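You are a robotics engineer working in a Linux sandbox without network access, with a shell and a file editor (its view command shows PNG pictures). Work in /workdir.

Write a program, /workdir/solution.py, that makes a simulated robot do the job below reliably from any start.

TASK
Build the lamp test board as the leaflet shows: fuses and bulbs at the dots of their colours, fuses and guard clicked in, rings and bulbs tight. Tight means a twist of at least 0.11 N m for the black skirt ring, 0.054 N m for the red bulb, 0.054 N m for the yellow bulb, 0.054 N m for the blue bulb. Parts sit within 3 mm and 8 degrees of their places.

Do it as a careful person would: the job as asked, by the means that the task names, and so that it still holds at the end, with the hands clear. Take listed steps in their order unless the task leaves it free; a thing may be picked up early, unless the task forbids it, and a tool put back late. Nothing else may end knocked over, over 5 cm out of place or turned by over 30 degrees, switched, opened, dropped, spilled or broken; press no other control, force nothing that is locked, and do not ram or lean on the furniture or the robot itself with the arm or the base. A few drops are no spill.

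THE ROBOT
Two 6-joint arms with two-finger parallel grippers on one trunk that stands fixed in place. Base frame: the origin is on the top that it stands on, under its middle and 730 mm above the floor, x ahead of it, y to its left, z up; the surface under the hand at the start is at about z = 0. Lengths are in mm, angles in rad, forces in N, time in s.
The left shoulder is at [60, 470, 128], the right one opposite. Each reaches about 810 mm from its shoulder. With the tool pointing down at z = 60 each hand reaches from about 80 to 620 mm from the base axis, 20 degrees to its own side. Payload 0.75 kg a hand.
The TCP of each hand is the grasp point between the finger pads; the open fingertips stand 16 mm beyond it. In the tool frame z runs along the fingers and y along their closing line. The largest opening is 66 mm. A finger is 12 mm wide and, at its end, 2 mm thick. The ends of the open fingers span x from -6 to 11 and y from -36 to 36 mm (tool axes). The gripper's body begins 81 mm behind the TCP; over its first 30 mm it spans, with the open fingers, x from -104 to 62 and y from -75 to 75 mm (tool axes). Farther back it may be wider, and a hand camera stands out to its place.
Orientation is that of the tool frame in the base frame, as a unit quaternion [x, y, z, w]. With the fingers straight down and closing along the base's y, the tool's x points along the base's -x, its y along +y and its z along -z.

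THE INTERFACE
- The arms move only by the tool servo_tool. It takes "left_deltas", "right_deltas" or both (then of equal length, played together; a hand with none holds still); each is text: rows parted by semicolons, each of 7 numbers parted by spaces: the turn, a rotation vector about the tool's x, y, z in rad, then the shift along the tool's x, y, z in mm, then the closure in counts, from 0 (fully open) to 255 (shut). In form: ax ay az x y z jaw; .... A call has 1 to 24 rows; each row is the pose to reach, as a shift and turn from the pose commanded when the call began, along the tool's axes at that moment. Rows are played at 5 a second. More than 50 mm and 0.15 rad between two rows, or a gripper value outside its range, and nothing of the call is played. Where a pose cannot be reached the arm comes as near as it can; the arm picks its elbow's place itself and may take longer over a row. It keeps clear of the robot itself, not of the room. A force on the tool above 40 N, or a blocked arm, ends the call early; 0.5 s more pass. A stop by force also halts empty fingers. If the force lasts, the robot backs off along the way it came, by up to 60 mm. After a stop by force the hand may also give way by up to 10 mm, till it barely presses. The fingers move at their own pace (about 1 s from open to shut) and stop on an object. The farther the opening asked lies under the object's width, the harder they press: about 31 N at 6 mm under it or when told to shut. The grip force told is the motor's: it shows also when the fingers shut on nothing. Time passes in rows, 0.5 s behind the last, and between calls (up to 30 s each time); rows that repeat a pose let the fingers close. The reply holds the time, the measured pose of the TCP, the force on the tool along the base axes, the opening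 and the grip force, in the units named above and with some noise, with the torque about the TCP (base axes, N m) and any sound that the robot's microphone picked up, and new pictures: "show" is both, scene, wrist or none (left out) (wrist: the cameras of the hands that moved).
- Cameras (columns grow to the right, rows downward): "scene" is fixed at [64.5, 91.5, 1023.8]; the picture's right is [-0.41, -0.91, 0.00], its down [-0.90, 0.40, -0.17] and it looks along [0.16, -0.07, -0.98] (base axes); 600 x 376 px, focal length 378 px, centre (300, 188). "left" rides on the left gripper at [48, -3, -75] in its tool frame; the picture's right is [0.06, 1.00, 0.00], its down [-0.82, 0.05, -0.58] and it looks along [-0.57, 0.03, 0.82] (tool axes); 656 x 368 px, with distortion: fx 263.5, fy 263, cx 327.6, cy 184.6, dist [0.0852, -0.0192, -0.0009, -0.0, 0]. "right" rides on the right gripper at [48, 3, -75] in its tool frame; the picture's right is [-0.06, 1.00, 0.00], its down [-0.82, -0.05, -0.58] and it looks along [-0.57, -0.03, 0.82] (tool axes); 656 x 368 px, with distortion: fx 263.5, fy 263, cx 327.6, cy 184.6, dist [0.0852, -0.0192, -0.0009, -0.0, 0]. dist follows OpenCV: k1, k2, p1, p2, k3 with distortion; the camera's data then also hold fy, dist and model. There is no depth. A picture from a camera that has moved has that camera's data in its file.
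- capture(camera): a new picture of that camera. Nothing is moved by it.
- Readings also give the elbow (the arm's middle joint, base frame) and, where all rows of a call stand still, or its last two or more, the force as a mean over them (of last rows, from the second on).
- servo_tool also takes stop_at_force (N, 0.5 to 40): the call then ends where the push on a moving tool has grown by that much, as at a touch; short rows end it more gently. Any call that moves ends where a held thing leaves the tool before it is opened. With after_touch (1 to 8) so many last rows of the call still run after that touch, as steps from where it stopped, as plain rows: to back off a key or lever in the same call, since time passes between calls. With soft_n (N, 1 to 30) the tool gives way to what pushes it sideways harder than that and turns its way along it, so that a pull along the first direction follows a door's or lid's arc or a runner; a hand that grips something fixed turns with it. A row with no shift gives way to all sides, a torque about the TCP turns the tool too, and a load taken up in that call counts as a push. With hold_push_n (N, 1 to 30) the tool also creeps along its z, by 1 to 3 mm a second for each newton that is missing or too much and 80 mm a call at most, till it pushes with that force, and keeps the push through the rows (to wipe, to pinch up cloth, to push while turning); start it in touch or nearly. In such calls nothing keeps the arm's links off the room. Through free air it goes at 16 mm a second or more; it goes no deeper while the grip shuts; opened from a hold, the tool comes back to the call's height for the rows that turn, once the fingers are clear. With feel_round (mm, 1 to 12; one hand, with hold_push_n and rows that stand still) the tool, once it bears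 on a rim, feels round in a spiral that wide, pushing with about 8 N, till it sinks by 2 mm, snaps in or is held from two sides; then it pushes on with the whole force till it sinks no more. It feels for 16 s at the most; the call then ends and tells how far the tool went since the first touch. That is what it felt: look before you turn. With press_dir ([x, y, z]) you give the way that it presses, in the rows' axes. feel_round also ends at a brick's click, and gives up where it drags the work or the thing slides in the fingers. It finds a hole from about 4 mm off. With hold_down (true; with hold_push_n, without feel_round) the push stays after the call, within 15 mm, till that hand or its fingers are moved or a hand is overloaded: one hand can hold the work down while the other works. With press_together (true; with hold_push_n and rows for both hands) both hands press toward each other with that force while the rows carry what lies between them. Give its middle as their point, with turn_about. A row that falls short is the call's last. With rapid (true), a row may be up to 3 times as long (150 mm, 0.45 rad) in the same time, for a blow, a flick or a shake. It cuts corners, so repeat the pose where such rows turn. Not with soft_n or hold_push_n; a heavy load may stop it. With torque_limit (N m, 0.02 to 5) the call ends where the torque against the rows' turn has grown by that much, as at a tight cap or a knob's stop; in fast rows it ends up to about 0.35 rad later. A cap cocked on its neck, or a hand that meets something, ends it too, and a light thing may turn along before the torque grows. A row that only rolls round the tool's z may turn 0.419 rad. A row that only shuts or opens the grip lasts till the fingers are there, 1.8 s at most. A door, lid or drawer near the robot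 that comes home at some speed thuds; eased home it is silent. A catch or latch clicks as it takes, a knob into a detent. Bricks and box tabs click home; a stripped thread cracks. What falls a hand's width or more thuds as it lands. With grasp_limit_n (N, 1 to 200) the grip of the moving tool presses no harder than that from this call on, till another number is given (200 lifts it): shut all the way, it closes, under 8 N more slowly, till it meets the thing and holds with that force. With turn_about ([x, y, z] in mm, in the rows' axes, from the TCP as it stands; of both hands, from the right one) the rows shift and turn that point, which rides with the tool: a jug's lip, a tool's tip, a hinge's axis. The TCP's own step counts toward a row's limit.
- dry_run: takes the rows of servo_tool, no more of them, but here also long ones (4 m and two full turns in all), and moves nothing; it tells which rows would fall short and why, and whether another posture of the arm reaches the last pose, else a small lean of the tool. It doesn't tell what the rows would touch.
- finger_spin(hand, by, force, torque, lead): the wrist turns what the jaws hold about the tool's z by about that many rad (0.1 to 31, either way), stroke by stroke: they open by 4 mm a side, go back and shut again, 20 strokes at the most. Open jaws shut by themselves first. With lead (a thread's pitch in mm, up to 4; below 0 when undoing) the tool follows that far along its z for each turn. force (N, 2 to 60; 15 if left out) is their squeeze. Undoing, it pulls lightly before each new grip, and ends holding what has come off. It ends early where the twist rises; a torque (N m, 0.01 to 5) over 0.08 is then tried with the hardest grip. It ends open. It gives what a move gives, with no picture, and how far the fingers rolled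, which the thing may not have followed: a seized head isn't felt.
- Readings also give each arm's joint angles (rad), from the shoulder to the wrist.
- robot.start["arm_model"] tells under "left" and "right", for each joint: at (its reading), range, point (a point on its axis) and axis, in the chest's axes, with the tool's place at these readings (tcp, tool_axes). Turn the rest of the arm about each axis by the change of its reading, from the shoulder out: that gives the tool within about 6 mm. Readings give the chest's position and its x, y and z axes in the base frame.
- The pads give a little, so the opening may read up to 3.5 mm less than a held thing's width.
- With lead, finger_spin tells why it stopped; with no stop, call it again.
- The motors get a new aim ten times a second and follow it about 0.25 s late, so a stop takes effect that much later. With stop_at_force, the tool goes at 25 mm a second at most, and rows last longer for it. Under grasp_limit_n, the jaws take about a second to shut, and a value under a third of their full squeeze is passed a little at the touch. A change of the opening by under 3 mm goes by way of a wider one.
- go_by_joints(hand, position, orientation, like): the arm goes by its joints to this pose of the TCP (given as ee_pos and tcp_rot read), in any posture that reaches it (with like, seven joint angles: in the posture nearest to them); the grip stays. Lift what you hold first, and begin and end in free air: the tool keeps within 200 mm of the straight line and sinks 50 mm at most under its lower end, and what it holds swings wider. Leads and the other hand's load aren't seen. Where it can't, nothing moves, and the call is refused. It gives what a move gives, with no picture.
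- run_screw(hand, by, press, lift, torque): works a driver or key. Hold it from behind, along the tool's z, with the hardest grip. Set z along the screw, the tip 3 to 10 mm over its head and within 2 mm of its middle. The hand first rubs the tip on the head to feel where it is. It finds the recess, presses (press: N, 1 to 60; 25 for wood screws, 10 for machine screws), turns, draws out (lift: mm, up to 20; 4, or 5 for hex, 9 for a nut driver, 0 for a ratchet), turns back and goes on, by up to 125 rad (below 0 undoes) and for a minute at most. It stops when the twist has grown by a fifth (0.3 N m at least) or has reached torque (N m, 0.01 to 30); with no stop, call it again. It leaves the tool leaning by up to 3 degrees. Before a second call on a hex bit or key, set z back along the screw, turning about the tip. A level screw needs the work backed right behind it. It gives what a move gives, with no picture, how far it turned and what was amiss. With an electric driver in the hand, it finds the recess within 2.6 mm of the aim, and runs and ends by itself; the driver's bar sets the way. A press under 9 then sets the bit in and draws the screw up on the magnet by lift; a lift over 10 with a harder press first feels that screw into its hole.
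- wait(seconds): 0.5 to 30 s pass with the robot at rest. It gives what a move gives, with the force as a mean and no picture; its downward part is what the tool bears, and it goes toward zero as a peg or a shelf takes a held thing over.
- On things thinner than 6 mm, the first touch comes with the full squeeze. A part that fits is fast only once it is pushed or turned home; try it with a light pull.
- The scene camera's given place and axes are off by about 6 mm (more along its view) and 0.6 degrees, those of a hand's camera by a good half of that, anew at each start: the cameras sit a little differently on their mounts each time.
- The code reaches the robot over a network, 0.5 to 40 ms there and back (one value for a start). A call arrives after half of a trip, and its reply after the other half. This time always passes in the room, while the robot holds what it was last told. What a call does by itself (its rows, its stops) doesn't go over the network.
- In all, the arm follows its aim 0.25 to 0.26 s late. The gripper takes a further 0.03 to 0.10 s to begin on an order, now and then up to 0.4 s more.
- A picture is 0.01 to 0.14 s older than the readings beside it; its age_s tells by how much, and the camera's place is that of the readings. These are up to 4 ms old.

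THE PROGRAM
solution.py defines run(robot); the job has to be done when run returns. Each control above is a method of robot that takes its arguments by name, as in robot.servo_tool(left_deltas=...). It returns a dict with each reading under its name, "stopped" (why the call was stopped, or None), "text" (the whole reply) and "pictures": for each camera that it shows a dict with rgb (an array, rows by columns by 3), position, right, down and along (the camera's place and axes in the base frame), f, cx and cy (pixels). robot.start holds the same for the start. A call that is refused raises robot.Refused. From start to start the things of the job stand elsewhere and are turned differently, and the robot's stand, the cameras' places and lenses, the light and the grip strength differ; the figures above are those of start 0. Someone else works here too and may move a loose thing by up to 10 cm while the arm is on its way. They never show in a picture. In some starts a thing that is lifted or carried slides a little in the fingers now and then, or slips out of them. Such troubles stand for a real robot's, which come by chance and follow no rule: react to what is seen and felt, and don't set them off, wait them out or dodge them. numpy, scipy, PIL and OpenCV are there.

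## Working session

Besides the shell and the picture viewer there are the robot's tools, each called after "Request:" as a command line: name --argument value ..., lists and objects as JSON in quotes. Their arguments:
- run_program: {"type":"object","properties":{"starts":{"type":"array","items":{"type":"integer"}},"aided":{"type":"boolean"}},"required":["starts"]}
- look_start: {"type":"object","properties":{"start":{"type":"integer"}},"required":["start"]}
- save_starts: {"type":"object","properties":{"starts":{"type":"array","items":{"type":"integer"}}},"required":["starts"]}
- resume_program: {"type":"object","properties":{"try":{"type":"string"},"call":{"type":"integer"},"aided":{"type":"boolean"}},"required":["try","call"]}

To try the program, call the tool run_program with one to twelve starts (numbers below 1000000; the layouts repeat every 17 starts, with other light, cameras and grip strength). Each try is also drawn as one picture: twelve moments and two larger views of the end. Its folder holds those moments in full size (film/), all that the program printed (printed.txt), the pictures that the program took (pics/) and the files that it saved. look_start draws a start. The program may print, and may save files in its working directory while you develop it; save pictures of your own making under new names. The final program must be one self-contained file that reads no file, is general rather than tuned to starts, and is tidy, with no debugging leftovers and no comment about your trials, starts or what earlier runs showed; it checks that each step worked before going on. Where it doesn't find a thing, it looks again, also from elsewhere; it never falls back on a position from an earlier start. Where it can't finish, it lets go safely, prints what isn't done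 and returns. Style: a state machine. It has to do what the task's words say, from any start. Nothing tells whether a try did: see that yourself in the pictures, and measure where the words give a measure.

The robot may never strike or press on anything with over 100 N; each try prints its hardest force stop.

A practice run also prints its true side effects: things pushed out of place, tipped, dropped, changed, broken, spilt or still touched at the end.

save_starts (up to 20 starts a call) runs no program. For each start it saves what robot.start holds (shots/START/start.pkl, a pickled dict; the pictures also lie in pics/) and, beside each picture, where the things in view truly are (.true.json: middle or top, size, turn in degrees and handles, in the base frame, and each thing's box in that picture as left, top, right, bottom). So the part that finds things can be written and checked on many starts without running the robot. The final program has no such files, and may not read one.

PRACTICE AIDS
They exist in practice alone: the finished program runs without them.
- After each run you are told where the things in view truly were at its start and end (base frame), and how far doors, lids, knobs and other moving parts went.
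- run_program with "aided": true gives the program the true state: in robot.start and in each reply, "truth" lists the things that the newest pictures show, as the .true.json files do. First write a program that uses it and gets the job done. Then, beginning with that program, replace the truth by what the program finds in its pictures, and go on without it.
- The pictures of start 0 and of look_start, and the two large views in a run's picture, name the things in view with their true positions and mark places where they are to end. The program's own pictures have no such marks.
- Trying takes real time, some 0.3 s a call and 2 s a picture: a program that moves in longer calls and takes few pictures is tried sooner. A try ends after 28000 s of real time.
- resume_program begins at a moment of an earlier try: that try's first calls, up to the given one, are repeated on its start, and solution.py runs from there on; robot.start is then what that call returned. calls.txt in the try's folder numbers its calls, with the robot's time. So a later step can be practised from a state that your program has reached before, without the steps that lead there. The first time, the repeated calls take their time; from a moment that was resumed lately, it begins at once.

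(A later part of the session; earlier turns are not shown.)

View /workdir/tmp/a.png

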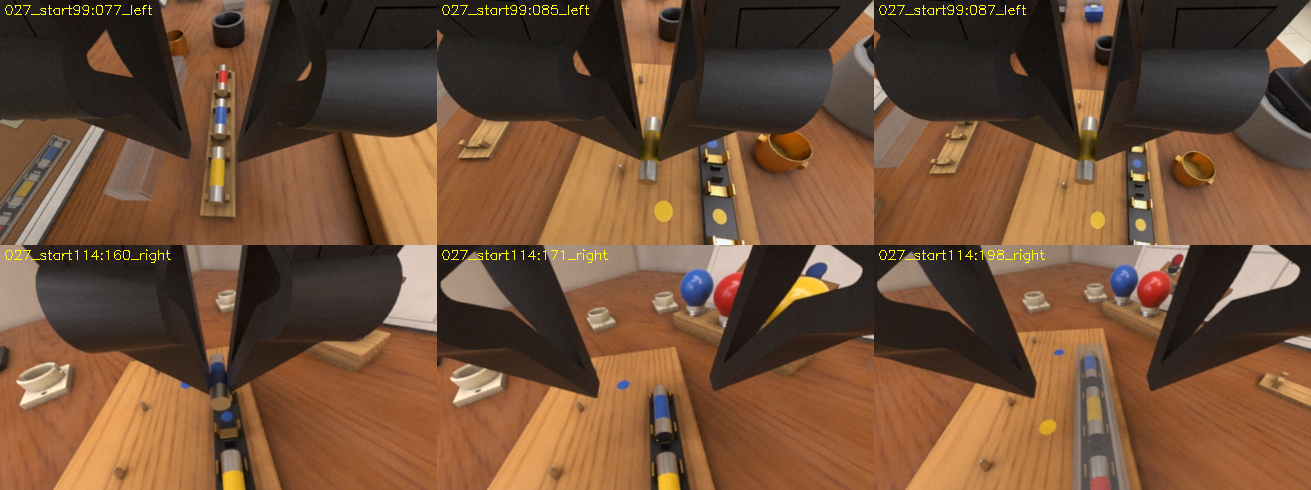

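```bash
cd /workdir; cat src/h_station.py src/i_plan.py
```

```text
from g_parts import *

# ---------------------------------------------------------------- moving about and looking

PARK = (300, 470, 260)
# For the left hand: x, y, z, yaw and pitch in degrees. The right hand mirrors them.
SURVEY = ((380, 380, 230, 0, -20), (380, 150, 230, 0, -20), (230, 130, 230, 0, -20), (100, 200, 230, -70, -15),
          (200, 330, 230, -20, -20))
SECOND_SURVEY = ((440, 300, 220, 50, 10), (420, 120, 200, -60, 10), (300, 60, 200, 30, -10), (170, 90, 220, -110, -10),
                 (90, 180, 200, -165, 0), (380, 470, 220, -70, 0))
SAFE_HEIGHT = 125.0  # of the tool, above every part of the kit


def count_near(place, others):
    return sum(length((place - other)[:2]) < 18 for other in others)


def evidence_for(kind, fit, views, masks):
    """How well all pictures that show its place bear out a fit. Places far from the kit count less."""
    middle = apply(fit.pose, kind.middle)
    checks = [kind.fit(view, fit.pose, hidden=mask) for view, mask in zip(views, masks)
              if unit(view.camera[:3, 3] - middle)[2] > 0.55 and view.shows(view.project(middle), mask)]
    scores = [check.score for check in checks if check.share > 0.6]
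    remote = np.clip(max(middle[0] - 560, -middle[0] - 20, abs(middle[1]) - 450) / 1000, 0, 0.1)
    return (sum(scores) + fit.score + 0.5) / (len(scores) + 2) - remote


class Part:
    """One part of the kit. Its pose is None while its place is not known."""

    def __init__(self, kind):
        self.kind, self.pose, self.seat = kind, None, None
        self.doubtful = False  # it was seen only faintly, so something taller may stand in its place
        self.wedged = False  # the fingers met something else on their way to it
        self.sized_up_at = np.inf  # where it was when it was last seen from the side

    @property
    def middle(self):
        return apply(self.pose, self.kind.middle)


class Station:
    """The two arms and what is known of the table."""

    def __init__(self, robot, parts):
        self.robot, self.parts = robot, parts
        self.arms = [Arm(robot, name) for name in ("left", "right")]
        self.room = Room()
        self.board = self.first_place = None  # the base's pose, and its corners when the table was surveyed
        self.views, self.sightings, self.finger_fits = [], [], {}
        self.gains = {arm.name: 1.0 for arm in self.arms}
        self.finds = []  # each kind and pose in which a part was found

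    def bodies(self, without=None):
        """The corners of the base and of each part whose place is known."""
        if self.board is None:
            return []
        return [apply(self.board, box(*BOARD_HALF, 0, BOARD_TOP))] + self.part_bodies(without)

    def part_bodies(self, without=None):
        return [apply(part.pose, part.kind.corners) for part in self.parts if part.pose is not None and part is not without]

    def free_round(self, places, without=None, caution=1.0):
        """How far places on the table are from the parts, and from the racks on which they may have been found."""
        free = Solids(self.part_bodies(without)).clearances(places)
        for kind, T in self.finds:
            if kind.rack:
                free = np.minimum(free, np.linalg.norm(places - T[:3, 3], axis=1) - caution * kind.rack)
        return free

    def lies_on_board(self, part):
        return part.pose is not None and bool(np.all(np.abs(apply(inverse(self.board), part.middle)[:2]) < BOARD_HALF))

    def move_board(self, seen):
        board = shift(*seen[:2, 3], 0) @ spin(heading(seen[:3, 0]))
        for part in self.parts:
            if part.seat is not None:
                part.pose = board @ inverse(self.board) @ part.pose
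        self.board = board

    def clearance(self, arm, q, solids, points=None):
        points = apply(arm.chain.tool(q + arm.offsets), hand_points(arm.width) if points is None else points)
        return min(solids.clearances(points).min(), self.room.clearance(points), arm_clearance(arm, q))

    def park(self, arm):
        goal = pointing_down(np.multiply(PARK, [1, arm.side, 1]), 0.0)
        if length(goal[:3, 3] - arm.tool[:3, 3]) > 60:
            q = arm.solve(goal)
            q[5] = np.clip(arm.q[5], -1.6, 1.6)
            self.travel(arm, arm.chain.tool(q + arm.offsets), alone=False)

    def make_way_for(self, arm):
        self.park(next(other for other in self.arms if other is not arm))

    def travel(self, arm, goal, load=None, alone=True):
        """Takes the tool to a pose by the lowest way that is clear. The load's corners are in the tool's axes."""
        if alone:
            self.make_way_for(arm)
        arm.fix_aim()
        solids, here = Solids(self.bodies()), arm.tool
        points = hand_points(max(arm.width, arm.jaw))
        points = points if load is None else np.vstack([points, load])
        ends = [arm.q, arm.solve(goal)]
        enough = min([20.0] + [self.clearance(arm, q, solids, points) - 2 for q in ends])
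        middle = (here[:3, 3] + goal[:3, 3]) / 2
        best = (-np.inf, ends)
        for rise, detour in itertools.product((None, 0, 20, 45, 80, 140), (0, 0.5, 1)):
            stops = list(ends)
            if rise is not None:
                height = max(here[2, 3], goal[2, 3]) + rise
                stops[1:1] = [arm.solve(shift(0, 0, height - T[2, 3]) @ T) for T in (here, goal)]
            if detour:
                half = len(stops) // 2
                q = arm.between(stops[half - 1], stops[half], 0.5)
                aside = ([260, 200 * arm.side, 0] - middle) * [detour, detour, 0]
                stops.insert(half, np.r_[arm.chain.solve(shift(*aside) @ arm.chain.tool(q))[:5], q[5]])
            stops = stops[:1] + [b for a, b in zip(stops, stops[1:]) if length(b - a) > 0.004]
            way = [q for a, b in zip(stops, stops[1:]) for q in arm.straight(a, b)] or ends[1:]
            least = min(self.clearance(arm, q, solids, points) for q in way)
            if least > best[0] + 2:
                best = (least, way)
            if least >= enough:
                break
        #D if best[0] < 8: log('tight way', best[0], enough, goal[:3, 3])
        arm.follow(best[1])

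    def look(self, arm):
        reply = arm.play([arm.aim], show="wrist")
        view = View(reply["pictures"][arm.name], arm.q, self.gains[arm.name])
        if arm.width > OPEN - 1 and self.board is None:
            fit = fit_fingers(view, arm.told_mount, OPEN)
            if arm.name not in self.finger_fits or fit.support > self.finger_fits[arm.name].support:
                self.finger_fits[arm.name] = fit
                arm.mount = arm.told_mount @ step_pose(fit.values)
        view.camera = arm.camera_at(view.q)
        hide_fingers(view, arm.mount, arm.width)
        #D event('view', arm=arm.name, q=arm.q, truth=SPY.truth, width=arm.width, camera=view.camera, mount=arm.mount, tool=arm.tool, board=self.board)
        return view

    def viewpoint(self, arm, target, distance, roll, pitch=0.0, slant=0.25, lowest=SAFE_HEIGHT):
        """A tool pose from which the camera sees the target at this slant to the fingers, leaning if it must."""
        outward = heading(target - arm.chain.shoulder)
        solids = Solids(self.bodies())
        for lean in np.radians([0, 8, -8, 16, -16, 24, 32, -24, 40]):
            T = pose(turn(-level(outward + np.pi / 2) * lean)) @ pointing_down(0 * Z, outward + roll, pitch)
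            T[:3, 3] = target - T[:3, :3] @ (arm.mount[:3, 3] + distance * unit([-slant, 0, 1]))
            T[2, 3] = max(T[2, 3], lowest + 70 * abs(np.sin(lean)))
            q = arm.solve(T, 0.04)
            if q is not None and self.clearance(arm, q, solids, hand_points(OPEN)) > 15:
                return T
        return None

    def look_from(self, arm, goal):
        """A picture from this pose, or from as near to it as the arm gets."""
        try:
            self.travel(arm, goal)
        except Trouble:
            arm.retreat(30)
        return self.look(arm)

    def side_views(self, arm, part):
        """Pictures of a part from low down, from those sides where no other part is in the way."""
        solids, target = Solids(self.part_bodies(part)), part.middle * [1, 1, 0.6]
        arm.jaw = OPEN
        for roll in (0.0, 1.8, -1.8, 0.9, -0.9, 2.6, -2.6):
            goal = self.viewpoint(arm, target, 220, roll, 0.1, 1.1, 85)
            if goal is not None and solids.clearances(np.linspace(target, (goal @ arm.mount)[:3, 3], 25)[3:]).min() > 8:
                yield self.look_from(arm, goal)

    def survey_from(self, arm, goal):
        view = self.look_from(arm, goal)
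        self.views.append((arm, view))
        fit = find_board(view)
        if fit is not None:
            self.sightings.append(Sighting(arm, view, fit))

    def rounds(self, spots, arms=None):
        """Each arm with each of these poses to look from."""
        return [(arm, pointing_down((x, y * arm.side, z), np.radians(yaw * arm.side), np.radians(pitch)))
                for arm in arms or self.arms for x, y, z, yaw, pitch in spots]

    def calibrate(self):
        self.board = calibrate(self.arms, self.sightings, [self.finger_fits[arm.name] for arm in self.arms])
        self.first_place = self.bodies()[0]
        for arm in self.arms:
            views = [view for other, view in self.views if other is arm]
            for view in views:
                view.camera = arm.camera_at(view.q)
            self.gains[arm.name] = colour_gains(views, self.board)
            for view in views:
                view.balance(self.gains[arm.name])

    def chart(self):
        #D if not self.views: return
        known = [self.first_place] + [apply(T, kind.corners) for kind, T in self.finds]
        self.room.chart([view for _, view in self.views], lambda view: view.hidden_with(known))

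    def hidden_from_search(self, view, clips):
        """What a search for loose parts passes over: the solid parts that are known, the base's dots and maybe its clips."""
        marks = [dot(i) + lathe((radius, 0)) for i in range(3) for dot, radius in ((lamp_dot, 6), (fuse_dot, 3))]
        marks += [box(*BLOCK_HALF, BOARD_TOP, 33) + FUSE_Y * Y] * clips
        guard = next(part for part in self.parts if isinstance(part.kind, Guard))
        return view.hidden_with(self.part_bodies(guard) + [apply(self.board, mark) for mark in marks])

    def take_stock(self, kind, views, fallen=False, doubted=()):
        """Gives the missing parts of a kind the places on which the pictures agree best."""
        missing = [part for part in self.parts if part.kind is kind and part.pose is None]
        if not missing:
            return
        seek = kind.seek_fallen if fallen else kind.seek
        masks = [self.hidden_from_search(view, kind.clicks and not fallen) for view in views]
        fits = sorted((fit for view, mask in zip(views, masks) for fit in seek(view, mask)), key=lambda fit: -fit.score)
        places, ranked = list(doubted) * 3, []
        for fit in fits:
            middle = apply(fit.pose, kind.middle)
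            if len(ranked) < 20 and count_near(middle, places) < 1 + 2 * kind.floats:
                places.append(middle)
                ranked.append((evidence_for(kind, fit, views, masks), middle, fit.pose))
        places = []
        for evidence, middle, T in sorted(ranked, key=lambda entry: -entry[0]):
            #D if not count_near(middle, places) and evidence > 0.48: log('stock', kind.name, evidence, truth_error(kind, T))
            if missing and evidence > (0.55 if len(views) > 1 else 0.6) and not count_near(middle, places):
                part = missing.pop()
                part.pose, part.doubtful = T, evidence < 0.68
                places.append(middle)
                self.finds.append((kind, T))

    def see_board(self, view, near, held=()):
        """The base's pose as a picture shows it round the point near, or None if it is not where it was."""
        hidden = view.hidden_with(self.part_bodies() + list(held))
        for spread, reaches in (([1.5, 1.5, 0.6, 0.003, 0.003, 0.01], (8, 4, 2.5)), ([6, 6, 0.6, 0.003, 0.003, 0.08], (24, 10, 4, 2.5))):
            fit = fit_board(view, self.board, spread, reaches, hidden, near)
            #D log('  board', fit.support, fit.count, fit.values[:3], fit.values[3:] * 1000, np.sqrt(np.diag(fit.covariance))[:3])
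            if fit.support > 0.75 and fit.count >= 30:
                seen = view.camera @ fit.local
                self.move_board(seen)
                return seen
        return None

    def study_board(self):
        """Looks at the base from many sides with each hand, which tells how the arms truly stand."""
        self.calibrate()
        for arm in self.arms[::-1]:
            middle = apply(self.board, (0, -15, BOARD_TOP))
            nearer = self.board[:3, 0] * np.sign(self.board[:3, 0] @ (arm.chain.shoulder - middle))
            for roll, along, distance, pitch in ((0.0, -30, 190, 0.2), (1.0, 70, 230, -0.25), (2.4, 0, 190, 0.0),
                                                 (1.6, -40, 180, 0.15), (0.0, 50, 260, -0.3), (-1.2, 80, 180, 0.1),
                                                 (-2.3, 20, 240, -0.2), (-1.6, -20, 180, -0.1)):
                goal = self.viewpoint(arm, middle + along * nearer, distance, roll * arm.side, pitch)
                if goal is not None:
                    self.survey_from(arm, goal)
        self.calibrate()
from h_station import *

# ---------------------------------------------------------------- choosing hand and grip

HOVER = 22.0  # how far above its goal the tool stops to look
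STOPOVER_COST = 1.2  # of setting a part down on the way to grip it anew
WEDGED_COST = 10.0  # of gripping a part at its middle once more, where the fingers were hindered


def stretch_cost(q):
    """An arm that is nearly straight lands less exactly."""
    return 2 * max(1.4 - q[2], 0) ** 2 + 12 * max(0.95 - q[2], 0) ** 2


def solids_beside(station, part, place):
    """The base and the other parts, but for those that are stacked at this place."""
    board, *others = station.bodies(part)
    return Solids([board] + [body for body in others if length((body.mean(0) - place)[:2]) > 8])


class Plan:
    """Which arm takes a part, how it holds it, and the part's poses when it is taken and when it is let go."""

    def __init__(self, cost=np.inf, arm=None, grip=None, source=None, target=None):
        self.cost, self.arm, self.grip, self.source, self.target = cost, arm, grip, source, target
        self.final = True


class Planner:
    """Finds the cheapest way to take a part to its seat."""

    def __init__(self, station, part, target, barred):
        self.station, self.part, self.kind, self.target, self.barred = station, part, part.kind, target, barred
        self.solids = solids_beside(station, part, target[:3, 3])

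    def cost_at(self, arm, tool, points, rise):
        """What it costs to work with the hand's points in this pose, coming from so far above."""
        q, above = arm.solve(tool, 0.06), arm.solve(raised(tool, rise), 0.03)
        if q is None or above is None or apply(tool, points)[:, 2].min() < -2.5:
            return np.inf
        if any(other is arm and length(pose_step(inverse(T) @ tool) * [1, 1, 1, 50, 50, 50]) < 15 for other, T in self.barred):
            return np.inf
        room = min(self.station.clearance(arm, angles, self.solids, points) for angles in (q, above))
        crowding = 0.03 * max(8 - room, 0) + 0.1 * max(2 - room, 0) ** 2
        return stretch_cost(q) + 0.03 * q[5] ** 2 + 0.5 * (np.pi - tilt(tool)) + crowding

    def best_turn(self, arm, T, grip, rise):
        """The cost and pose of the cheapest of the part's like poses."""
        options = [T @ same for same in self.kind.symmetries()]
        tools, points = [option @ inverse(grip) for option in options], hand_points(self.kind.opening_for(grip))
        costs = [self.cost_at(arm, tool, points, rise) if tool[2, 2] < -0.6 else np.inf for tool in tools]
        return min(costs), options[int(np.argmin(costs))]

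    def direct(self, source, targets, grips, limit=np.inf):
        """The cheapest plan, if one costs less than the limit, that takes the part from a pose to one of these."""
        best = Plan(limit)
        for arm in self.station.arms:
            if max(length((T[:3, 3] - arm.chain.shoulder)[:2]) for T in (source, targets[0])) > 740:
                continue
            for cost, grip in grips:
                if cost >= best.cost:
                    continue
                taking, turned = self.best_turn(arm, source, grip, 50)
                for target in targets if cost + taking < best.cost else ():
                    leaving, goal = self.best_turn(arm, target, grip, self.kind.entry + HOVER)
                    if cost + taking + leaving < best.cost:
                        best = Plan(cost + taking + leaving, arm, grip, turned, goal)
        return best

    def stopovers(self):
        """Bare places on the table for the part, the handiest first."""
        room, size = self.station.room, np.linalg.norm(self.kind.corners[:, :2], axis=1).max()
        places = room.places[::2, ::2][room.bare[::2, ::2] > size]
        free = np.min([self.station.free_round(places, self.part), Solids(self.station.bodies()[:1]).clearances(places),
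                       room.at(room.bare, places)], 0)
        spans = np.array([np.linalg.norm((places - arm.chain.shoulder)[:, :2], axis=1) for arm in self.station.arms])
        first, second = (spans[int(T[1, 3] < 0)] for T in (self.part.pose, self.target))
        costs = (np.maximum(first - 520, 0) + np.maximum(second - 520, 0) + 3 * np.maximum(260 - spans.min(0), 0)
                 + 5 * np.maximum(size + 25 - free, 0) + 2 * np.maximum(150 - np.hypot(*places[:, :2].T), 0)
                 + 2 * np.maximum(30 - places[:, 0], 0) + 0.1 * np.linalg.norm(places - self.target[:3, 3], axis=1))
        for _, tool in self.barred:
            costs += 50 * (np.linalg.norm((places - tool[:3, 3])[:, :2], axis=1) < 50)
        costs[(free < size + 4) | (first > 680) | (second > 680)] = np.inf
        chosen = []
        while len(chosen) < 4 and costs.min(initial=np.inf) < np.inf:
            chosen.append(places[costs.argmin()])
            costs[np.linalg.norm(places - chosen[-1], axis=1) < 50] = np.inf
        return chosen

    def plan(self):
        kind, source, grips = self.kind, self.part.pose, self.kind.grips()
        first_grips = [(cost + WEDGED_COST * self.part.wedged, grip) for cost, grip in grips]
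        best = self.direct(source, [self.target], first_grips)
        for place in self.stopovers() if best.cost > STOPOVER_COST + 0.2 else ():
            spots = [shift(*place[:2], -kind.corners[:, 2].min()) @ spin(angle) for angle in np.arange(0, kind.period or 0.1, np.pi / 3)]
            there = self.direct(source, spots, first_grips + kind.end_grips(), best.cost - STOPOVER_COST)
            if there.arm is not None:
                onward = self.direct(there.target, [self.target], grips, best.cost - STOPOVER_COST - there.cost)
                if onward.arm is not None:
                    there.cost, there.final = there.cost + STOPOVER_COST + onward.cost, False
                    best = there
        return best


class Sweep:
    """The longest clockwise stroke that an arm's last joint can make with open fingers round a seated part."""

    ROLLS = np.linspace(-2.6, 2.6, 21)

    def __init__(self, station, arm, part):
        self.arm, self.first, self.span = arm, 0.0, 0.0
        centre = apply(part.pose, part.kind.handle) + (part.kind.depth - 6) * Z
        if arm.solve(self.tool_at(centre), 0.03) is None:
            return
        solids, points = solids_beside(station, part, centre), hand_points(OPEN)
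        postures = [arm.solve(self.tool_at(centre, roll)) for roll in self.ROLLS]
        free = arm.can_take(postures) & [station.clearance(arm, q, solids, points) > 0 for q in postures]
        for is_free, run in itertools.groupby(zip(free, self.ROLLS), key=lambda pair: pair[0]):
            rolls = [roll for _, roll in run]
            if is_free and rolls[-1] - rolls[0] > self.span:
                self.first, self.span = rolls[0], rolls[-1] - rolls[0]

    def tool_at(self, centre, roll=None):
        """The upright tool at a place, as it stands at the begin of a stroke or at another roll."""
        arm = self.arm
        q = arm.solve(pointing_down(centre, 0.0))
        q[5] = (self.first if roll is None else roll) * arm.chain.sense
        return arm.chain.tool(q + arm.offsets)


def awkwardness(arms, board):
    """By how many mm the worst seat of a base in this pose is too near or too far for the arm that suits it best."""
    def strain(arm, place):
        return max(-arm_clearance(arm, arm.solve(pointing_down(place, 0.0))), POLE_RADIUS + 80 - length(place[:2]),
                   length((place - arm.chain.shoulder)[:2]) - 600)

    places = [(i * LAMP_STEP, LAMP_Y, 125) for i in (-1, 0, 1)] + [(i * FUSE_STEP, FUSE_Y, 60) for i in (-1, 0, 1)]
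    return max(min(strain(arm, place) for arm in arms) for place in apply(board, places))


class Tow:
    """How a hand takes the bare base by its fuse block, and the clear way along which it draws it to a handier place."""

    def __init__(self, station):
        board, solids = station.board, Solids(station.part_bodies())
        rim = apply(board, rectangle(0 * Z, *BOARD_HALF, step=10.0).points)

        def room(way):
            return min(station.free_round(rim + way, caution=0.45).min(), -station.room.at(station.room.depth, rim + way).max())

        least, options = min(10.0, room(0 * Z) - 4), [(awkwardness(station.arms, board), 0 * Z)]
        for angle in np.arange(36) * np.pi / 18:
            for way in itertools.takewhile(lambda way: room(way) > least, np.outer(np.arange(10, 170, 10), level(angle))):
                strain = max(awkwardness(station.arms, shift(*way) @ board), -12)
                options.append((strain + 0.1 * length(way) - 0.2 * min(room(way), 30), way))
        self.way = min(options, key=lambda option: option[0])[1]

        def cost(arm, tool):
            postures = [arm.solve(T, 0.06) for T in (tool, raised(tool, 50), shift(*self.way) @ tool)]
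            if any(q is None for q in postures):
                return np.inf
            return max(stretch_cost(q) + 0.03 * q[5] ** 2 - 0.05 * min(station.clearance(arm, q, solids), 20) for q in postures)

        tools = [board @ pointing_down((x, FUSE_Y, BOARD_TOP + FINGER_END), yaw) for x in (0, 50, -50) for yaw in (0, np.pi)]
        self.arm, self.tool = min(itertools.product(station.arms, tools), key=lambda pair: cost(*pair))
```

```bash
cd /workdir; sed -n 1,400p src/j_job.py
```

```text
from i_plan import *

# ---------------------------------------------------------------- the job

NUDGES = ((0, 0), (0, 0), (0, 0), (1, 0), (-1, 0), (0, 1), (0, -1))  # mm, for the tries at putting a part in
MOST_TRIES, MOST_TROUBLES, MOST_TOWS = 16, 40, 4
TOWING_LAG = 11.0  # mm by which the soft arm trails its aim under the base's friction
SLOW = 0.04  # rad a row: the wrist overshoots a stop by about a row, and slipping fingers shove the lamp aside


class Seat:
    """The place of one part on the base."""

    def __init__(self, kind, x, y, name):
        self.kind, self.name = kind, name
        self.pose = shift(x, y, kind.seat_height)
        self.done, self.tries = False, 0


def leaflet():
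    """The steps of the leaflet in their order, each as a list of seats."""
    fuses, bulbs = [Fuse(colour) for colour in COLOURS], [Bulb(colour) for colour in COLOURS]
    steps = [[Seat(fuse, (i - 1) * FUSE_STEP, FUSE_Y, fuse.name) for i, fuse in enumerate(fuses)],
             [Seat(Guard(), 0, FUSE_Y, "guard")]]
    for kinds in ([Foot()] * 3, [Shell()] * 3, [Ring()] * 3, bulbs):
        steps.append([Seat(kind, (i - 1) * LAMP_STEP, LAMP_Y, f"{kind.name} at the {COLOURS[i]} dot") for i, kind in enumerate(kinds)])
    return steps


class Job:
    """The state machine. Each state is a method that returns the next one."""

    def __init__(self, robot):
        self.steps = leaflet()
        self.seats = [seat for step in self.steps for seat in step]
        self.station = Station(robot, [Part(seat.kind) for seat in self.seats])
        self.barred, self.doubted, self.troubles, self.tows = [], [], 0, 0
        self.seat = self.part = self.plan = self.arm = self.sweep = None
        self.grip = None  # the pose of the held part in the tool's axes
        self.goal = None  # where the part is to go, as the last picture showed it
        self.lost_at = None
        self.drifts, self.snaps, self.tamped = [], 0, False
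        self.turned, self.stalls = 0.0, 0

    def run(self, state=None):
        state = state or self.survey
        while state is not None:
            #D on_state(self, state)
            try:
                state = state()
            except (Trouble, self.station.robot.Refused) as trouble:
                #D log('TROUBLE', trouble)
                self.troubles += 1
                state = self.recover if self.troubles < MOST_TROUBLES and state != self.finish else self.report

    @property
    def kind(self):
        return self.seat.kind

    @property
    def load(self):
        return None if self.grip is None else apply(self.grip, self.kind.corners)

    def holds(self):
        return abs(self.arm.width - self.kind.width_in(self.plan.grip) + 1) < 3

    def clicked(self):
        return self.arm.snaps > self.snaps

    # -------- finding things

    def survey(self):
        station = self.station
        for spots in (SURVEY, SECOND_SURVEY):
            for arm, goal in station.rounds(spots):
                station.survey_from(arm, goal)
            if station.sightings:
                station.study_board()
                #D event('calibrated', offsets=[a.offsets for a in self.station.arms], gains=station.gains, mounts=[a.mount for a in self.station.arms], board=self.station.board)
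                return self.take_stock
        return self.finish

    def take_stock(self):
        station = self.station
        for kind in sorted(dict.fromkeys(seat.kind for seat in self.seats[::-1]), key=lambda kind: isinstance(kind, Guard)):
            station.take_stock(kind, [view for _, view in station.views])
        station.chart()
        return self.tow_base

    def tow_base(self):
        """Draws the bare base away from where no arm has room to work on it."""
        station = self.station
        self.tows += 1
        if self.tows > MOST_TOWS or awkwardness(station.arms, station.board) < 5 * self.tows:
            return self.choose
        tow = Tow(station)
        #D log('TOW', awkwardness(station.arms, station.board), tow.way, tow.arm.name, lp(tow.tool))
        if not tow.way.any():
            return self.choose
        arm = self.arm = tow.arm
        arm.jaw = opening = 2 * BLOCK_HALF[1] + 14
        station.travel(arm, raised(tow.tool, 40))
        arm.line_up(tow.tool, 4.0, 1.0)
        arm.sink(tow.tool, 2)
        arm.set_jaw(0)
        arm.rest()
        #D state(arm, 'closed', tow.tool)
        if abs(arm.width - 2 * BLOCK_HALF[1]) < 4:
            grip = inverse(arm.tool) @ station.board
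            arm.move(shift(*tow.way + TOWING_LAG * unit(tow.way)) @ arm.tool, 8.0)
            arm.rest()
            station.move_board(arm.tool @ grip)
        #D state(arm, 'towed', shift(*tow.way) @ tow.tool)
        arm.set_jaw(opening)
        arm.move(raised(arm.tool, 40), 20.0)
        return self.find_base

    def lookouts(self, place, arms=None):
        """Arms and poses from which to look for a thing: first over its last place, then all round."""
        station = self.station
        near = [] if place is None else [(self.arm, station.viewpoint(self.arm, place, 280, roll)) for roll in (0.0, 2.0, -2.0)]
        return [(arm, goal) for arm, goal in near + station.rounds(SURVEY + SECOND_SURVEY, arms) if goal is not None]

    def search(self):
        station = self.station
        for arm, goal in self.lookouts(self.lost_at):
            arm.jaw = OPEN
            station.take_stock(self.kind, [station.look_from(arm, goal)], True, self.doubted)
            if self.part.pose is not None:
                station.chart()
                break
        else:
            self.doubted = []
            self.seat.tries += 5
        self.lost_at = None
        return self.choose

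    def find_base(self):
        station = self.station
        on_board = [apply(inverse(station.board) @ part.pose, part.kind.corners) for part in station.parts if part.seat]
        for arm, goal in self.lookouts(station.board[:3, 3], [self.arm]):
            station.travel(arm, goal, self.load)
            view = station.look(arm)
            held = [] if self.grip is None else [apply(arm.tool, self.load)]
            fit = find_board(view, lambda board: view.hidden_with(held + [apply(board, body) for body in on_board]))
            if fit is not None:
                station.move_board(view.camera @ fit.local)
                return self.go_on
        return self.finish

    def see_seat(self, view):
        """The seat's pose as a picture shows it, or None if the base is not where it was."""
        held = [] if self.grip is None else [apply(self.arm.tool, self.load)]
        board = self.station.see_board(view, self.seat.pose[:3, 3], held)
        return None if board is None else board @ self.seat.pose

    def see_held(self, view, above=-np.inf):
        arm, fits = self.arm, []
        for spread, reaches in ((self.kind.held_spread, (12, 4, 2.5)), ([5, 1, 5, 0.02, 0.25, 0.15], (26, 10, 4, 2.5))):
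            fits.append(self.kind.fit(view, arm.tool @ self.grip, np.array(spread), reaches, axes=arm.tool[:3, :3], above=above))
            if fits[0].support > 0.75:
                break
        fit = fits[-1] if fits[-1].support > fits[0].support + 0.08 else fits[0]
        #D log('  held', fit.score, fit.support, fits.index(fit), fit.values[:3], np.degrees(fit.values[3:]), 'handle', apply(inverse(arm.tool) @ fit.pose, self.kind.handle))
        if fit.support > 0.6:
            self.grip = inverse(arm.tool) @ fit.pose

    # -------- taking a part to its seat

    def pairs(self, seats):
        """Which part goes to which of these like seats: from left to right, but one that lies at a seat stays there."""
        def cost(seat, part):
            way = 100 * X if part.pose is None else (self.station.board @ seat.pose)[:3, 3] - part.middle
            return way[1] ** 2 - 1e6 * (length(way[:2]) < 40)

        parts = [part for part in self.station.parts if part.kind is seats[0].kind and part.seat is None]
        return zip(seats, min(itertools.permutations(parts), key=lambda order: sum(map(cost, seats, order))))

    def choose(self):
        """Takes up the easiest seat of the leaflet's next step, but first a part that lies about on the base."""
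        station = self.station
        seats = next((step for step in ([seat for seat in step if not seat.done] for step in self.steps) if step), None)
        if seats is None:
            return self.finish
        options = [(Plan() if part.pose is None else Planner(station, part, station.board @ seat.pose, self.barred).plan(), seat, part)
                   for kind in dict.fromkeys(seat.kind for seat in seats)
                   for seat, part in self.pairs([seat for seat in seats if seat.kind is kind])]
        self.plan, self.seat, self.part = min(options, key=lambda option: option[0].cost - 50 * station.lies_on_board(option[2]))
        self.seat.tries += 1
        if self.seat.tries > MOST_TRIES:
            return self.finish
        if self.plan.arm is None:
            self.part.pose, self.barred = None, []
            return self.search
        self.arm = self.plan.arm
        #D log('PLAN', self.seat.name, self.plan.cost, self.arm.name, self.plan.final, lp(self.plan.source), lp(self.plan.target), lp(self.plan.grip))
        return self.size_up if self.stance_unknown() else self.approach

    def stance_unknown(self):
        return self.kind.stances is not None and length((self.part.middle - self.part.sized_up_at)[:2]) > 5 + self.seat.tries

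    def size_up(self):
        """Looks at a bulb from three sides, since from above its ball hides which way it points."""
        kind, part, middles, votes = self.kind, self.part, [], 0.0
        for view in self.station.side_views(self.arm, part):
            fit = kind.refit(view, part.pose, view.hidden)
            if fit.score > 0.55:
                middles.append(apply(fit.pose, kind.middle))
                votes = votes + kind.votes(view, middles[-1])
            #D log('  sized', fit.score, np.max(votes), np.degrees(turn_vector(kind.stances[np.argmax(votes)])), truth_error(kind, fit.pose))
            if len(middles) == 3:
                break
        part.sized_up_at = np.mean(middles or [part.middle], 0)
        part.pose = kind.standing(part.sized_up_at, votes, part.pose[:3, 2])
        self.seat.tries -= 0.75
        return self.choose

    def rise_over(self, T, tool):
        """How far the tool must rise for its fingers to hover over the part in this pose."""
        return apply(T, self.kind.corners)[:, 2].max() + FINGER_END + HOVER - tool[2, 3]

    def approach(self):
        station, arm, kind, plan = self.station, self.arm, self.kind, self.plan
        station.make_way_for(arm)
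        for T in (plan.target, plan.source):
            tool = T @ inverse(plan.grip)
            if not arm.can_take([arm.solve(raised(tool, height)) for height in (50, 25, -4)]).all():
                self.barred.append((arm, tool))
                self.seat.tries -= 0.75
                return self.choose
        arm.jaw = kind.opening_for(plan.grip)
        doubtful, self.part.doubtful = self.part.doubtful, False
        station.travel(arm, raised(tool, self.rise_over(plan.source, tool) + 50 * doubtful))
        view = station.look(arm)
        fit = kind.refit(view, plan.source, view.hidden)
        if length((plan.source - plan.target)[:2, 3]) < 6:
            fit = best_of([fit, kind.fit_seated(view, plan.source)])
        #D log('  seen', fit.score, fit.share, lp(inverse(plan.source) @ fit.pose), truth_error(kind, fit.pose))
        if fit.score < 0.7 - 0.01 * self.seat.tries - 0.05 * doubtful:
            self.lost_at, self.part.pose = self.part.middle, None
            self.doubted.append(self.lost_at)
            return self.search
        self.part.pose = kind.turned_like(fit.pose, plan.source)
        step = pose_step(inverse(plan.source) @ self.part.pose)
        if doubtful or length(step[:3]) > 10 or length(step[3:]) > 0.3:
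            return self.choose
        plan.source = self.part.pose
        return self.grasp

    def grasp(self):
        arm = self.arm
        tool = self.part.pose @ inverse(self.plan.grip)
        arm.line_up(tool, 3.0, 1.0)
        for _ in range(3):
            arm.sink(tool)
            arm.rest()
            if arm.tool[2, 3] < tool[2, 3] + 1.5:
                break
        grip = inverse(arm.tool) @ self.part.pose
        #D state(arm, 'grasp', tool)
        landed = arm.tool[2, 3] > tool[2, 3] + 6
        if not landed:
            arm.set_jaw(0)
        #D state(arm, 'closed', tool)
        if landed or not self.holds():
            self.part.wedged = arm.width > self.kind.width + 2 and bool(self.kind.end_grips())
            self.barred.append((arm, tool))
            raise Trouble(f"the fingers missed the {self.kind.name}")
        self.grip, self.part.pose, self.part.wedged, self.part.sized_up_at = grip, None, False, np.inf
        self.drifts, self.snaps, self.tamped, self.turned, self.stalls = [], arm.snaps, False, 0.0, 0
        arm.move(raised(arm.tool, max(42 - apply(arm.tool, self.load)[:, 2].min(), 25)), 20.0)
        return self.carry

    def carry(self):
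        self.goal = self.plan.target
        self.station.travel(self.arm, raised(self.goal @ inverse(self.grip), self.kind.entry + HOVER), self.load)
        return self.aim

    def put_back(self):
        self.plan.target, self.plan.final, self.drifts = self.plan.source, False, []
        return self.carry

    def aim(self):
        station = self.station
        view = station.look(self.arm)
        if not self.holds():
            raise Trouble(f"the {self.kind.name} has left the fingers")
        self.see_held(view)
        if self.plan.final:
            turn_in_seat = inverse(station.board @ self.seat.pose) @ self.plan.target
            seat = self.see_seat(view)
            if seat is None:
                self.arm.retreat(40)
                seat = self.see_seat(station.look(self.arm))
            if seat is None:
                self.barred.append((self.arm, self.plan.target @ inverse(self.plan.grip)))
                return self.find_base
            self.goal, self.plan.target = seat @ turn_in_seat, station.board @ self.seat.pose @ turn_in_seat
        return self.insert

    def insert(self):
        arm, kind = self.arm, self.kind
        nudge = np.r_[NUDGES[len(self.drifts)], 0] * (not kind.clicks) - sum(self.drifts) / (len(self.drifts) + 1)
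        gate = shift(*nudge) @ raised(self.goal @ inverse(self.grip), kind.entry)
        arm.line_up(gate, 5.0, 0.6 if self.plan.final else 1.5)
        #D state(arm, 'lined', self.goal @ inverse(self.grip), arm.aside(gate))
        arm.sink(gate, kind.entry + 3)
        #D state(arm, 'sunk', self.goal @ inverse(self.grip))
        if not self.plan.final:
            return self.release
        if kind.wiggle:
            arm.wiggle(kind.wiggle)
            #D state(arm, 'sunk', self.goal @ inverse(self.grip))
        miss = pose_step(inverse(self.goal) @ arm.tool @ self.grip)
        if kind.clicks:
            if self.clicked() or miss[2] < 8 and abs(miss[0]) < kind.end_play:
                return self.press
        else:
            if miss[2] < 3 and (miss[2] > 1.5 or length(miss[:2]) > 1.5):
                self.see_held(self.station.look(arm), kind.sunk)
                miss = pose_step(inverse(self.goal) @ arm.tool @ self.grip)
                #D log('  again', miss[:3], np.degrees(miss[3:]), truth_on_board(self.seat))
            if miss[2] < kind.slack and length(miss[3:5]) < 0.09:
                return self.release
        self.drifts.append(np.clip(arm.tool[:3, 3] - gate[:3, 3], -1.2, 1.2) * [1, 1, 0])
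        arm.rest()
        arm.move(raised(gate, HOVER), 20.0)
        return self.aim if len(self.drifts) < len(NUDGES) else self.put_back

    def press_home(self, forces, lowest):
        """Presses harder and harder, till once more after the click or till the tool is too low."""
        arm = self.arm
        for force in forces:
            heard = self.clicked()
            arm.press(force)
            #D log(f'  press {force}', arm.tool[2, 3] - lowest, arm.force)
            if heard or arm.tool[2, 3] < lowest:
                return

    def press(self):
        self.press_home((12, 17, 22), (self.goal @ inverse(self.grip))[2, 3] - 2)
        return self.release

    def release(self):
        arm, part = self.arm, self.part
        arm.rest()
        part.pose, self.grip = arm.tool @ self.grip, None
        part.seat = self.seat if self.plan.final else None
        arm.set_jaw(self.kind.opening_for(self.plan.grip))
        arm.move(raised(arm.tool, self.rise_over(part.pose, arm.tool)), 20.0)
        return self.check if self.plan.final else self.choose

    # -------- checking and fastening

    def views_of_seat(self):
        station, arm = self.station, self.arm
        arm.jaw = OPEN
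        place = (station.board @ self.seat.pose)[:3, 3]
        if length(arm.tool[:3, 3] - place) < 130:
            yield station.look(arm)
        for roll in (1.3, -1.3, 0.0):
            goal = station.viewpoint(arm, place, 150, roll)
            if goal is not None:
                yield station.look_from(arm, goal)

    def miss_in(self, view, home):
        """The fit of the part near the pose in which it should sit, and its step from there."""
        fit = self.kind.fit_seated(view, home)
        return fit, pose_step(inverse(home) @ fit.pose)

    def check(self):
        """Looks whether the part sits, if need be from several sides."""
        kind, part, fits = self.kind, self.part, []
        sunk = kind.thread.advance(self.turned) if kind.thread else 0.0
        for view in self.views_of_seat():
            seat = self.see_seat(view)
            if seat is None:
                continue
            self.goal = seat
            fit, miss = self.miss_in(view, raised(seat, -sunk))
            #D log('RESULT', self.seat.name, fit.score, miss[:3], np.degrees(miss[3:]), truth_on_board(self.seat))
            if fit.score > 0.55 and length(miss[:2]) < 3 and -5 < miss[2] < 2.8 and length(miss[3:5]) < 0.085:
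                part.pose = raised(self.station.board @ self.seat.pose, -sunk)
                if kind.clicks and not self.clicked() and not self.tamped:
                    return self.tamp
                return self.reach_round if kind.thread else self.tick_off
            if kind.askew and fit.score > 0.8 and length(miss[3:5]) > 0.085:
                fits = [fit]
                break
            fits.append(kind.refit(view, fit.pose, view.hidden))
        if not fits:
            return self.find_base
        best = max(fits, key=lambda fit: fit.score)
        if kind.clicks and self.clicked():
            return self.tick_off
        if self.turned > 0.5 and length(apply(best.pose, kind.middle) - apply(self.goal, kind.middle)) < 12:
            return self.reach_round
        if kind.clicks and not self.tamped and best.score > 0.45 and length((best.pose - self.goal)[:2, 3]) < 1.5:
            return self.tamp
        part.seat, part.pose, self.lost_at = None, best.pose if best.score > 0.45 else None, self.goal[:3, 3]
```

```bash
cd /workdir; sed -n 400,600p src/j_job.py
```

```text
        part.seat, part.pose, self.lost_at = None, best.pose if best.score > 0.45 else None, self.goal[:3, 3]
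        return self.search if part.pose is None else self.choose

    def tamp(self):
        """Presses a part that has not clicked with the tips of the shut fingers."""
        arm = self.arm
        self.tamped = True
        tool = self.plan.target @ inverse(self.plan.grip)
        top = apply(self.goal, self.kind.corners[:, 2].max() * Z)
        tool[:3, 3] = top - tool[:3, :3] @ (3.6, 0, FINGER_END)
        arm.jaw = self.kind.width * 0.3
        self.station.travel(arm, raised(tool, HOVER))
        arm.line_up(raised(tool, 5), 5.0, 0.6)
        arm.sink(raised(tool, 5), 7)
        self.press_home((14, 22, 30), tool[2, 3] - 3)
        arm.rest()
        arm.move(raised(tool, HOVER), 20.0)
        return self.check

    def screwing_pose(self, roll=None):
        kind = self.kind
        return self.sweep.tool_at(apply(self.goal, kind.handle) + (kind.depth - kind.thread.advance(self.turned)) * Z, roll)

    def reach_round(self):
        """Brings a hand that has room to turn over the part that is to be screwed on."""
        station, sweeps = self.station, []
        for arm in sorted(station.arms, key=lambda arm: length(self.part.middle - arm.chain.shoulder)):
            station.make_way_for(arm)
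            sweeps.append(Sweep(station, arm, self.part))
            if sweeps[-1].span > 1:
                break
        self.sweep = max(sweeps, key=lambda sweep: sweep.span)
        #D log('SWEEP', self.sweep.arm.name, self.sweep.first, self.sweep.span)
        if self.sweep.span == 0:
            return self.finish
        self.arm = self.sweep.arm
        self.arm.jaw = OPEN
        tool = self.screwing_pose()
        station.travel(self.arm, raised(tool, self.rise_over(self.part.pose, tool)))
        self.goal = self.see_seat(station.look(self.arm))
        return self.find_base if self.goal is None else self.screw

    def take_hold(self, roll):
        """Turns the open fingers to the begin of a stroke and shuts them, less hard than would turn the base."""
        arm, tool = self.arm, self.screwing_pose(roll)
        arm.trim(pose(arm.tool[:3, :3], np.r_[tool[:2, 3], arm.tool[2, 3]]), 2.0)
        arm.roll(roll * arm.chain.sense, 0.4)
        if abs(arm.tool[2, 3] - tool[2, 3]) > 3:
            arm.line_up(tool, 0.0, 2.0)
            arm.sink(raised(tool, 1.5))
        arm.trim(pose(tool[:3, :3], np.r_[tool[:2, 3], arm.tool[2, 3]]), 1.0)
        arm.jaw = self.kind.width + 6
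        arm.rest()
        arm.set_jaw(0, self.kind.thread.squeeze * (1 + 0.1 * self.stalls))
        if not self.holds():
            raise Trouble(f"the fingers missed the {self.kind.name}")

    def let_go(self):
        self.arm.set_jaw(OPEN)
        self.arm.rest()
        self.arm.fix_aim()

    def lift_off(self):
        self.let_go()
        self.arm.move(raised(self.arm.tool, self.rise_over(self.part.pose, self.arm.tool)), 20.0)

    def stroke_left(self):
        return self.sweep.first + self.sweep.span - self.arm.aim[5] * self.arm.chain.sense

    def twist_by(self, angle, pace, **options):
        """Turns the held part clockwise by so many rad a row; tells whether the twist stopped it."""
        arm = self.arm
        begin = arm.q[5]
        stalled = arm.roll(arm.aim[5] + angle * arm.chain.sense, pace, **options)
        self.turned += (arm.q[5] - begin) * arm.chain.sense
        #D state(arm, 'rolled', self.screwing_pose(), f'by {angle:.2f} turned {self.turned * 100:.0f} tw {arm.twist * 1000:.0f}', stalled)
        return stalled

    def screw(self):
        """One brisk stroke with a little push, which ends shortly before the thread does."""
        thread = self.kind.thread
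        self.take_hold(self.sweep.first)
        self.arm.play([self.arm.sinking_aim(0.007)])
        brisk = min(thread.angle - 0.4 - self.turned, self.sweep.span)
        if brisk > 0.1 and self.stalls == 0 and self.twist_by(brisk, 0.3, torque_limit=thread.limit):
            return self.start_over
        if self.stroke_left() > 0.5 or brisk <= 0.1:
            return self.tighten
        self.let_go()
        return self.screw

    def tighten(self):
        """Turns slowly till the twist stops the wrist twice at the same place."""
        arm, thread = self.arm, self.kind.thread
        centre = arm.tool[:2, 3]
        if self.twist_by(min(0.8, self.stroke_left()), SLOW, torque_limit=thread.limit):
            self.twist_by(-SLOW, SLOW)
            if self.twist_by(0.25, SLOW, torque_limit=thread.limit):
                self.twist_by(2 * SLOW, SLOW)
                self.twist_by(-SLOW / 2 - thread.play / 2, SLOW)
                self.lift_off()
                return self.check_tight
        slipping = length(arm.tool[:2, 3] - centre) > 3 or self.turned > thread.angle + 2 * np.pi * (1 + self.stalls)
        self.twist_by(-SLOW, SLOW)
        if slipping:
            return self.start_over
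        if self.stroke_left() > 0.5:
            return self.tighten
        self.let_go()
        return self.screw

    def start_over(self):
        """Lets go of a part on which the fingers have slipped, since that may have shifted the base."""
        self.stalls += 1
        self.lift_off()
        return self.check if self.stalls < 6 else self.finish

    def check_tight(self):
        """A part that is tight too early and stands too high is cocked."""
        thread, arm = self.kind.thread, self.arm
        view = self.station.look(arm)
        seat = self.see_seat(view)
        if seat is None:
            return self.find_base
        fit, miss = self.miss_in(view, raised(seat, -thread.advance(np.inf)))
        #D log('TIGHT', self.seat.name, f'{self.turned * 100:.0f}', fit.score, miss[:3], truth_on_board(self.seat))
        if self.turned < thread.angle - 0.8 and miss[2] > 1.2:
            return self.unscrew
        self.part.pose = raised(self.station.board @ self.seat.pose, -thread.advance(np.inf))
        return self.tick_off

    def unscrew(self):
        """One stroke back, till a cocked part is free again."""
        self.take_hold(self.sweep.first + self.sweep.span)
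        self.twist_by(-min(self.turned + 1, self.sweep.span), 0.3)
        if self.turned > -0.5:
            self.let_go()
            return self.unscrew
        self.turned = 0.0
        return self.start_over

    def tick_off(self):
        self.seat.done = True
        self.barred, self.doubted = [], []
        return self.choose

    # -------- trouble and the end

    def recover(self):
        """After a stop, a miss or a slip: gets the hand clear and goes on from what still holds."""
        arm = self.arm
        if arm is None:
            return self.survey if self.station.board is None else self.choose
        if self.grip is not None and self.holds():
            arm.retreat(30)
            self.barred.append((arm, self.plan.target @ inverse(self.plan.grip)))
            return self.carry if len(self.barred) % 3 else self.put_back
        dropped = self.grip is not None
        if dropped:
            seat = self.station.board @ self.seat.pose
            self.lost_at, self.grip = arm.tool[:3, 3] * [1, 1, 0], None
            if self.plan.final and length((self.lost_at - seat[:3, 3])[:2]) < 25:
                self.part.pose, self.part.seat = seat, self.seat
        if arm.jaw == 0:
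            arm.set_jaw(min(arm.width + 17, OPEN))
        arm.retreat(np.clip(SAFE_HEIGHT + 20 - arm.tool[2, 3], 10, 70))
        return self.search if dropped and self.part.seat is None else self.go_on

    def go_on(self):
        """Takes the job up again after a break."""
        if self.part is None:
            return self.tow_base
        if self.grip is not None:
            return self.put_back
        return self.check if self.part.seat and not self.seat.done else self.choose

    def finish(self):
        if self.grip is not None:
            self.seat.tries = MOST_TRIES
            return self.put_back
        for arm in sorted(self.station.arms, key=lambda arm: arm is not self.arm):
            self.station.park(arm)
        return self.report

    def report(self):
        undone = [seat.name for seat in self.seats if not seat.done]
        print("Not done: " + ", ".join(undone) if undone else "The lamp test board is built.")
        return None


def run(robot):
    Job(robot).run()
```

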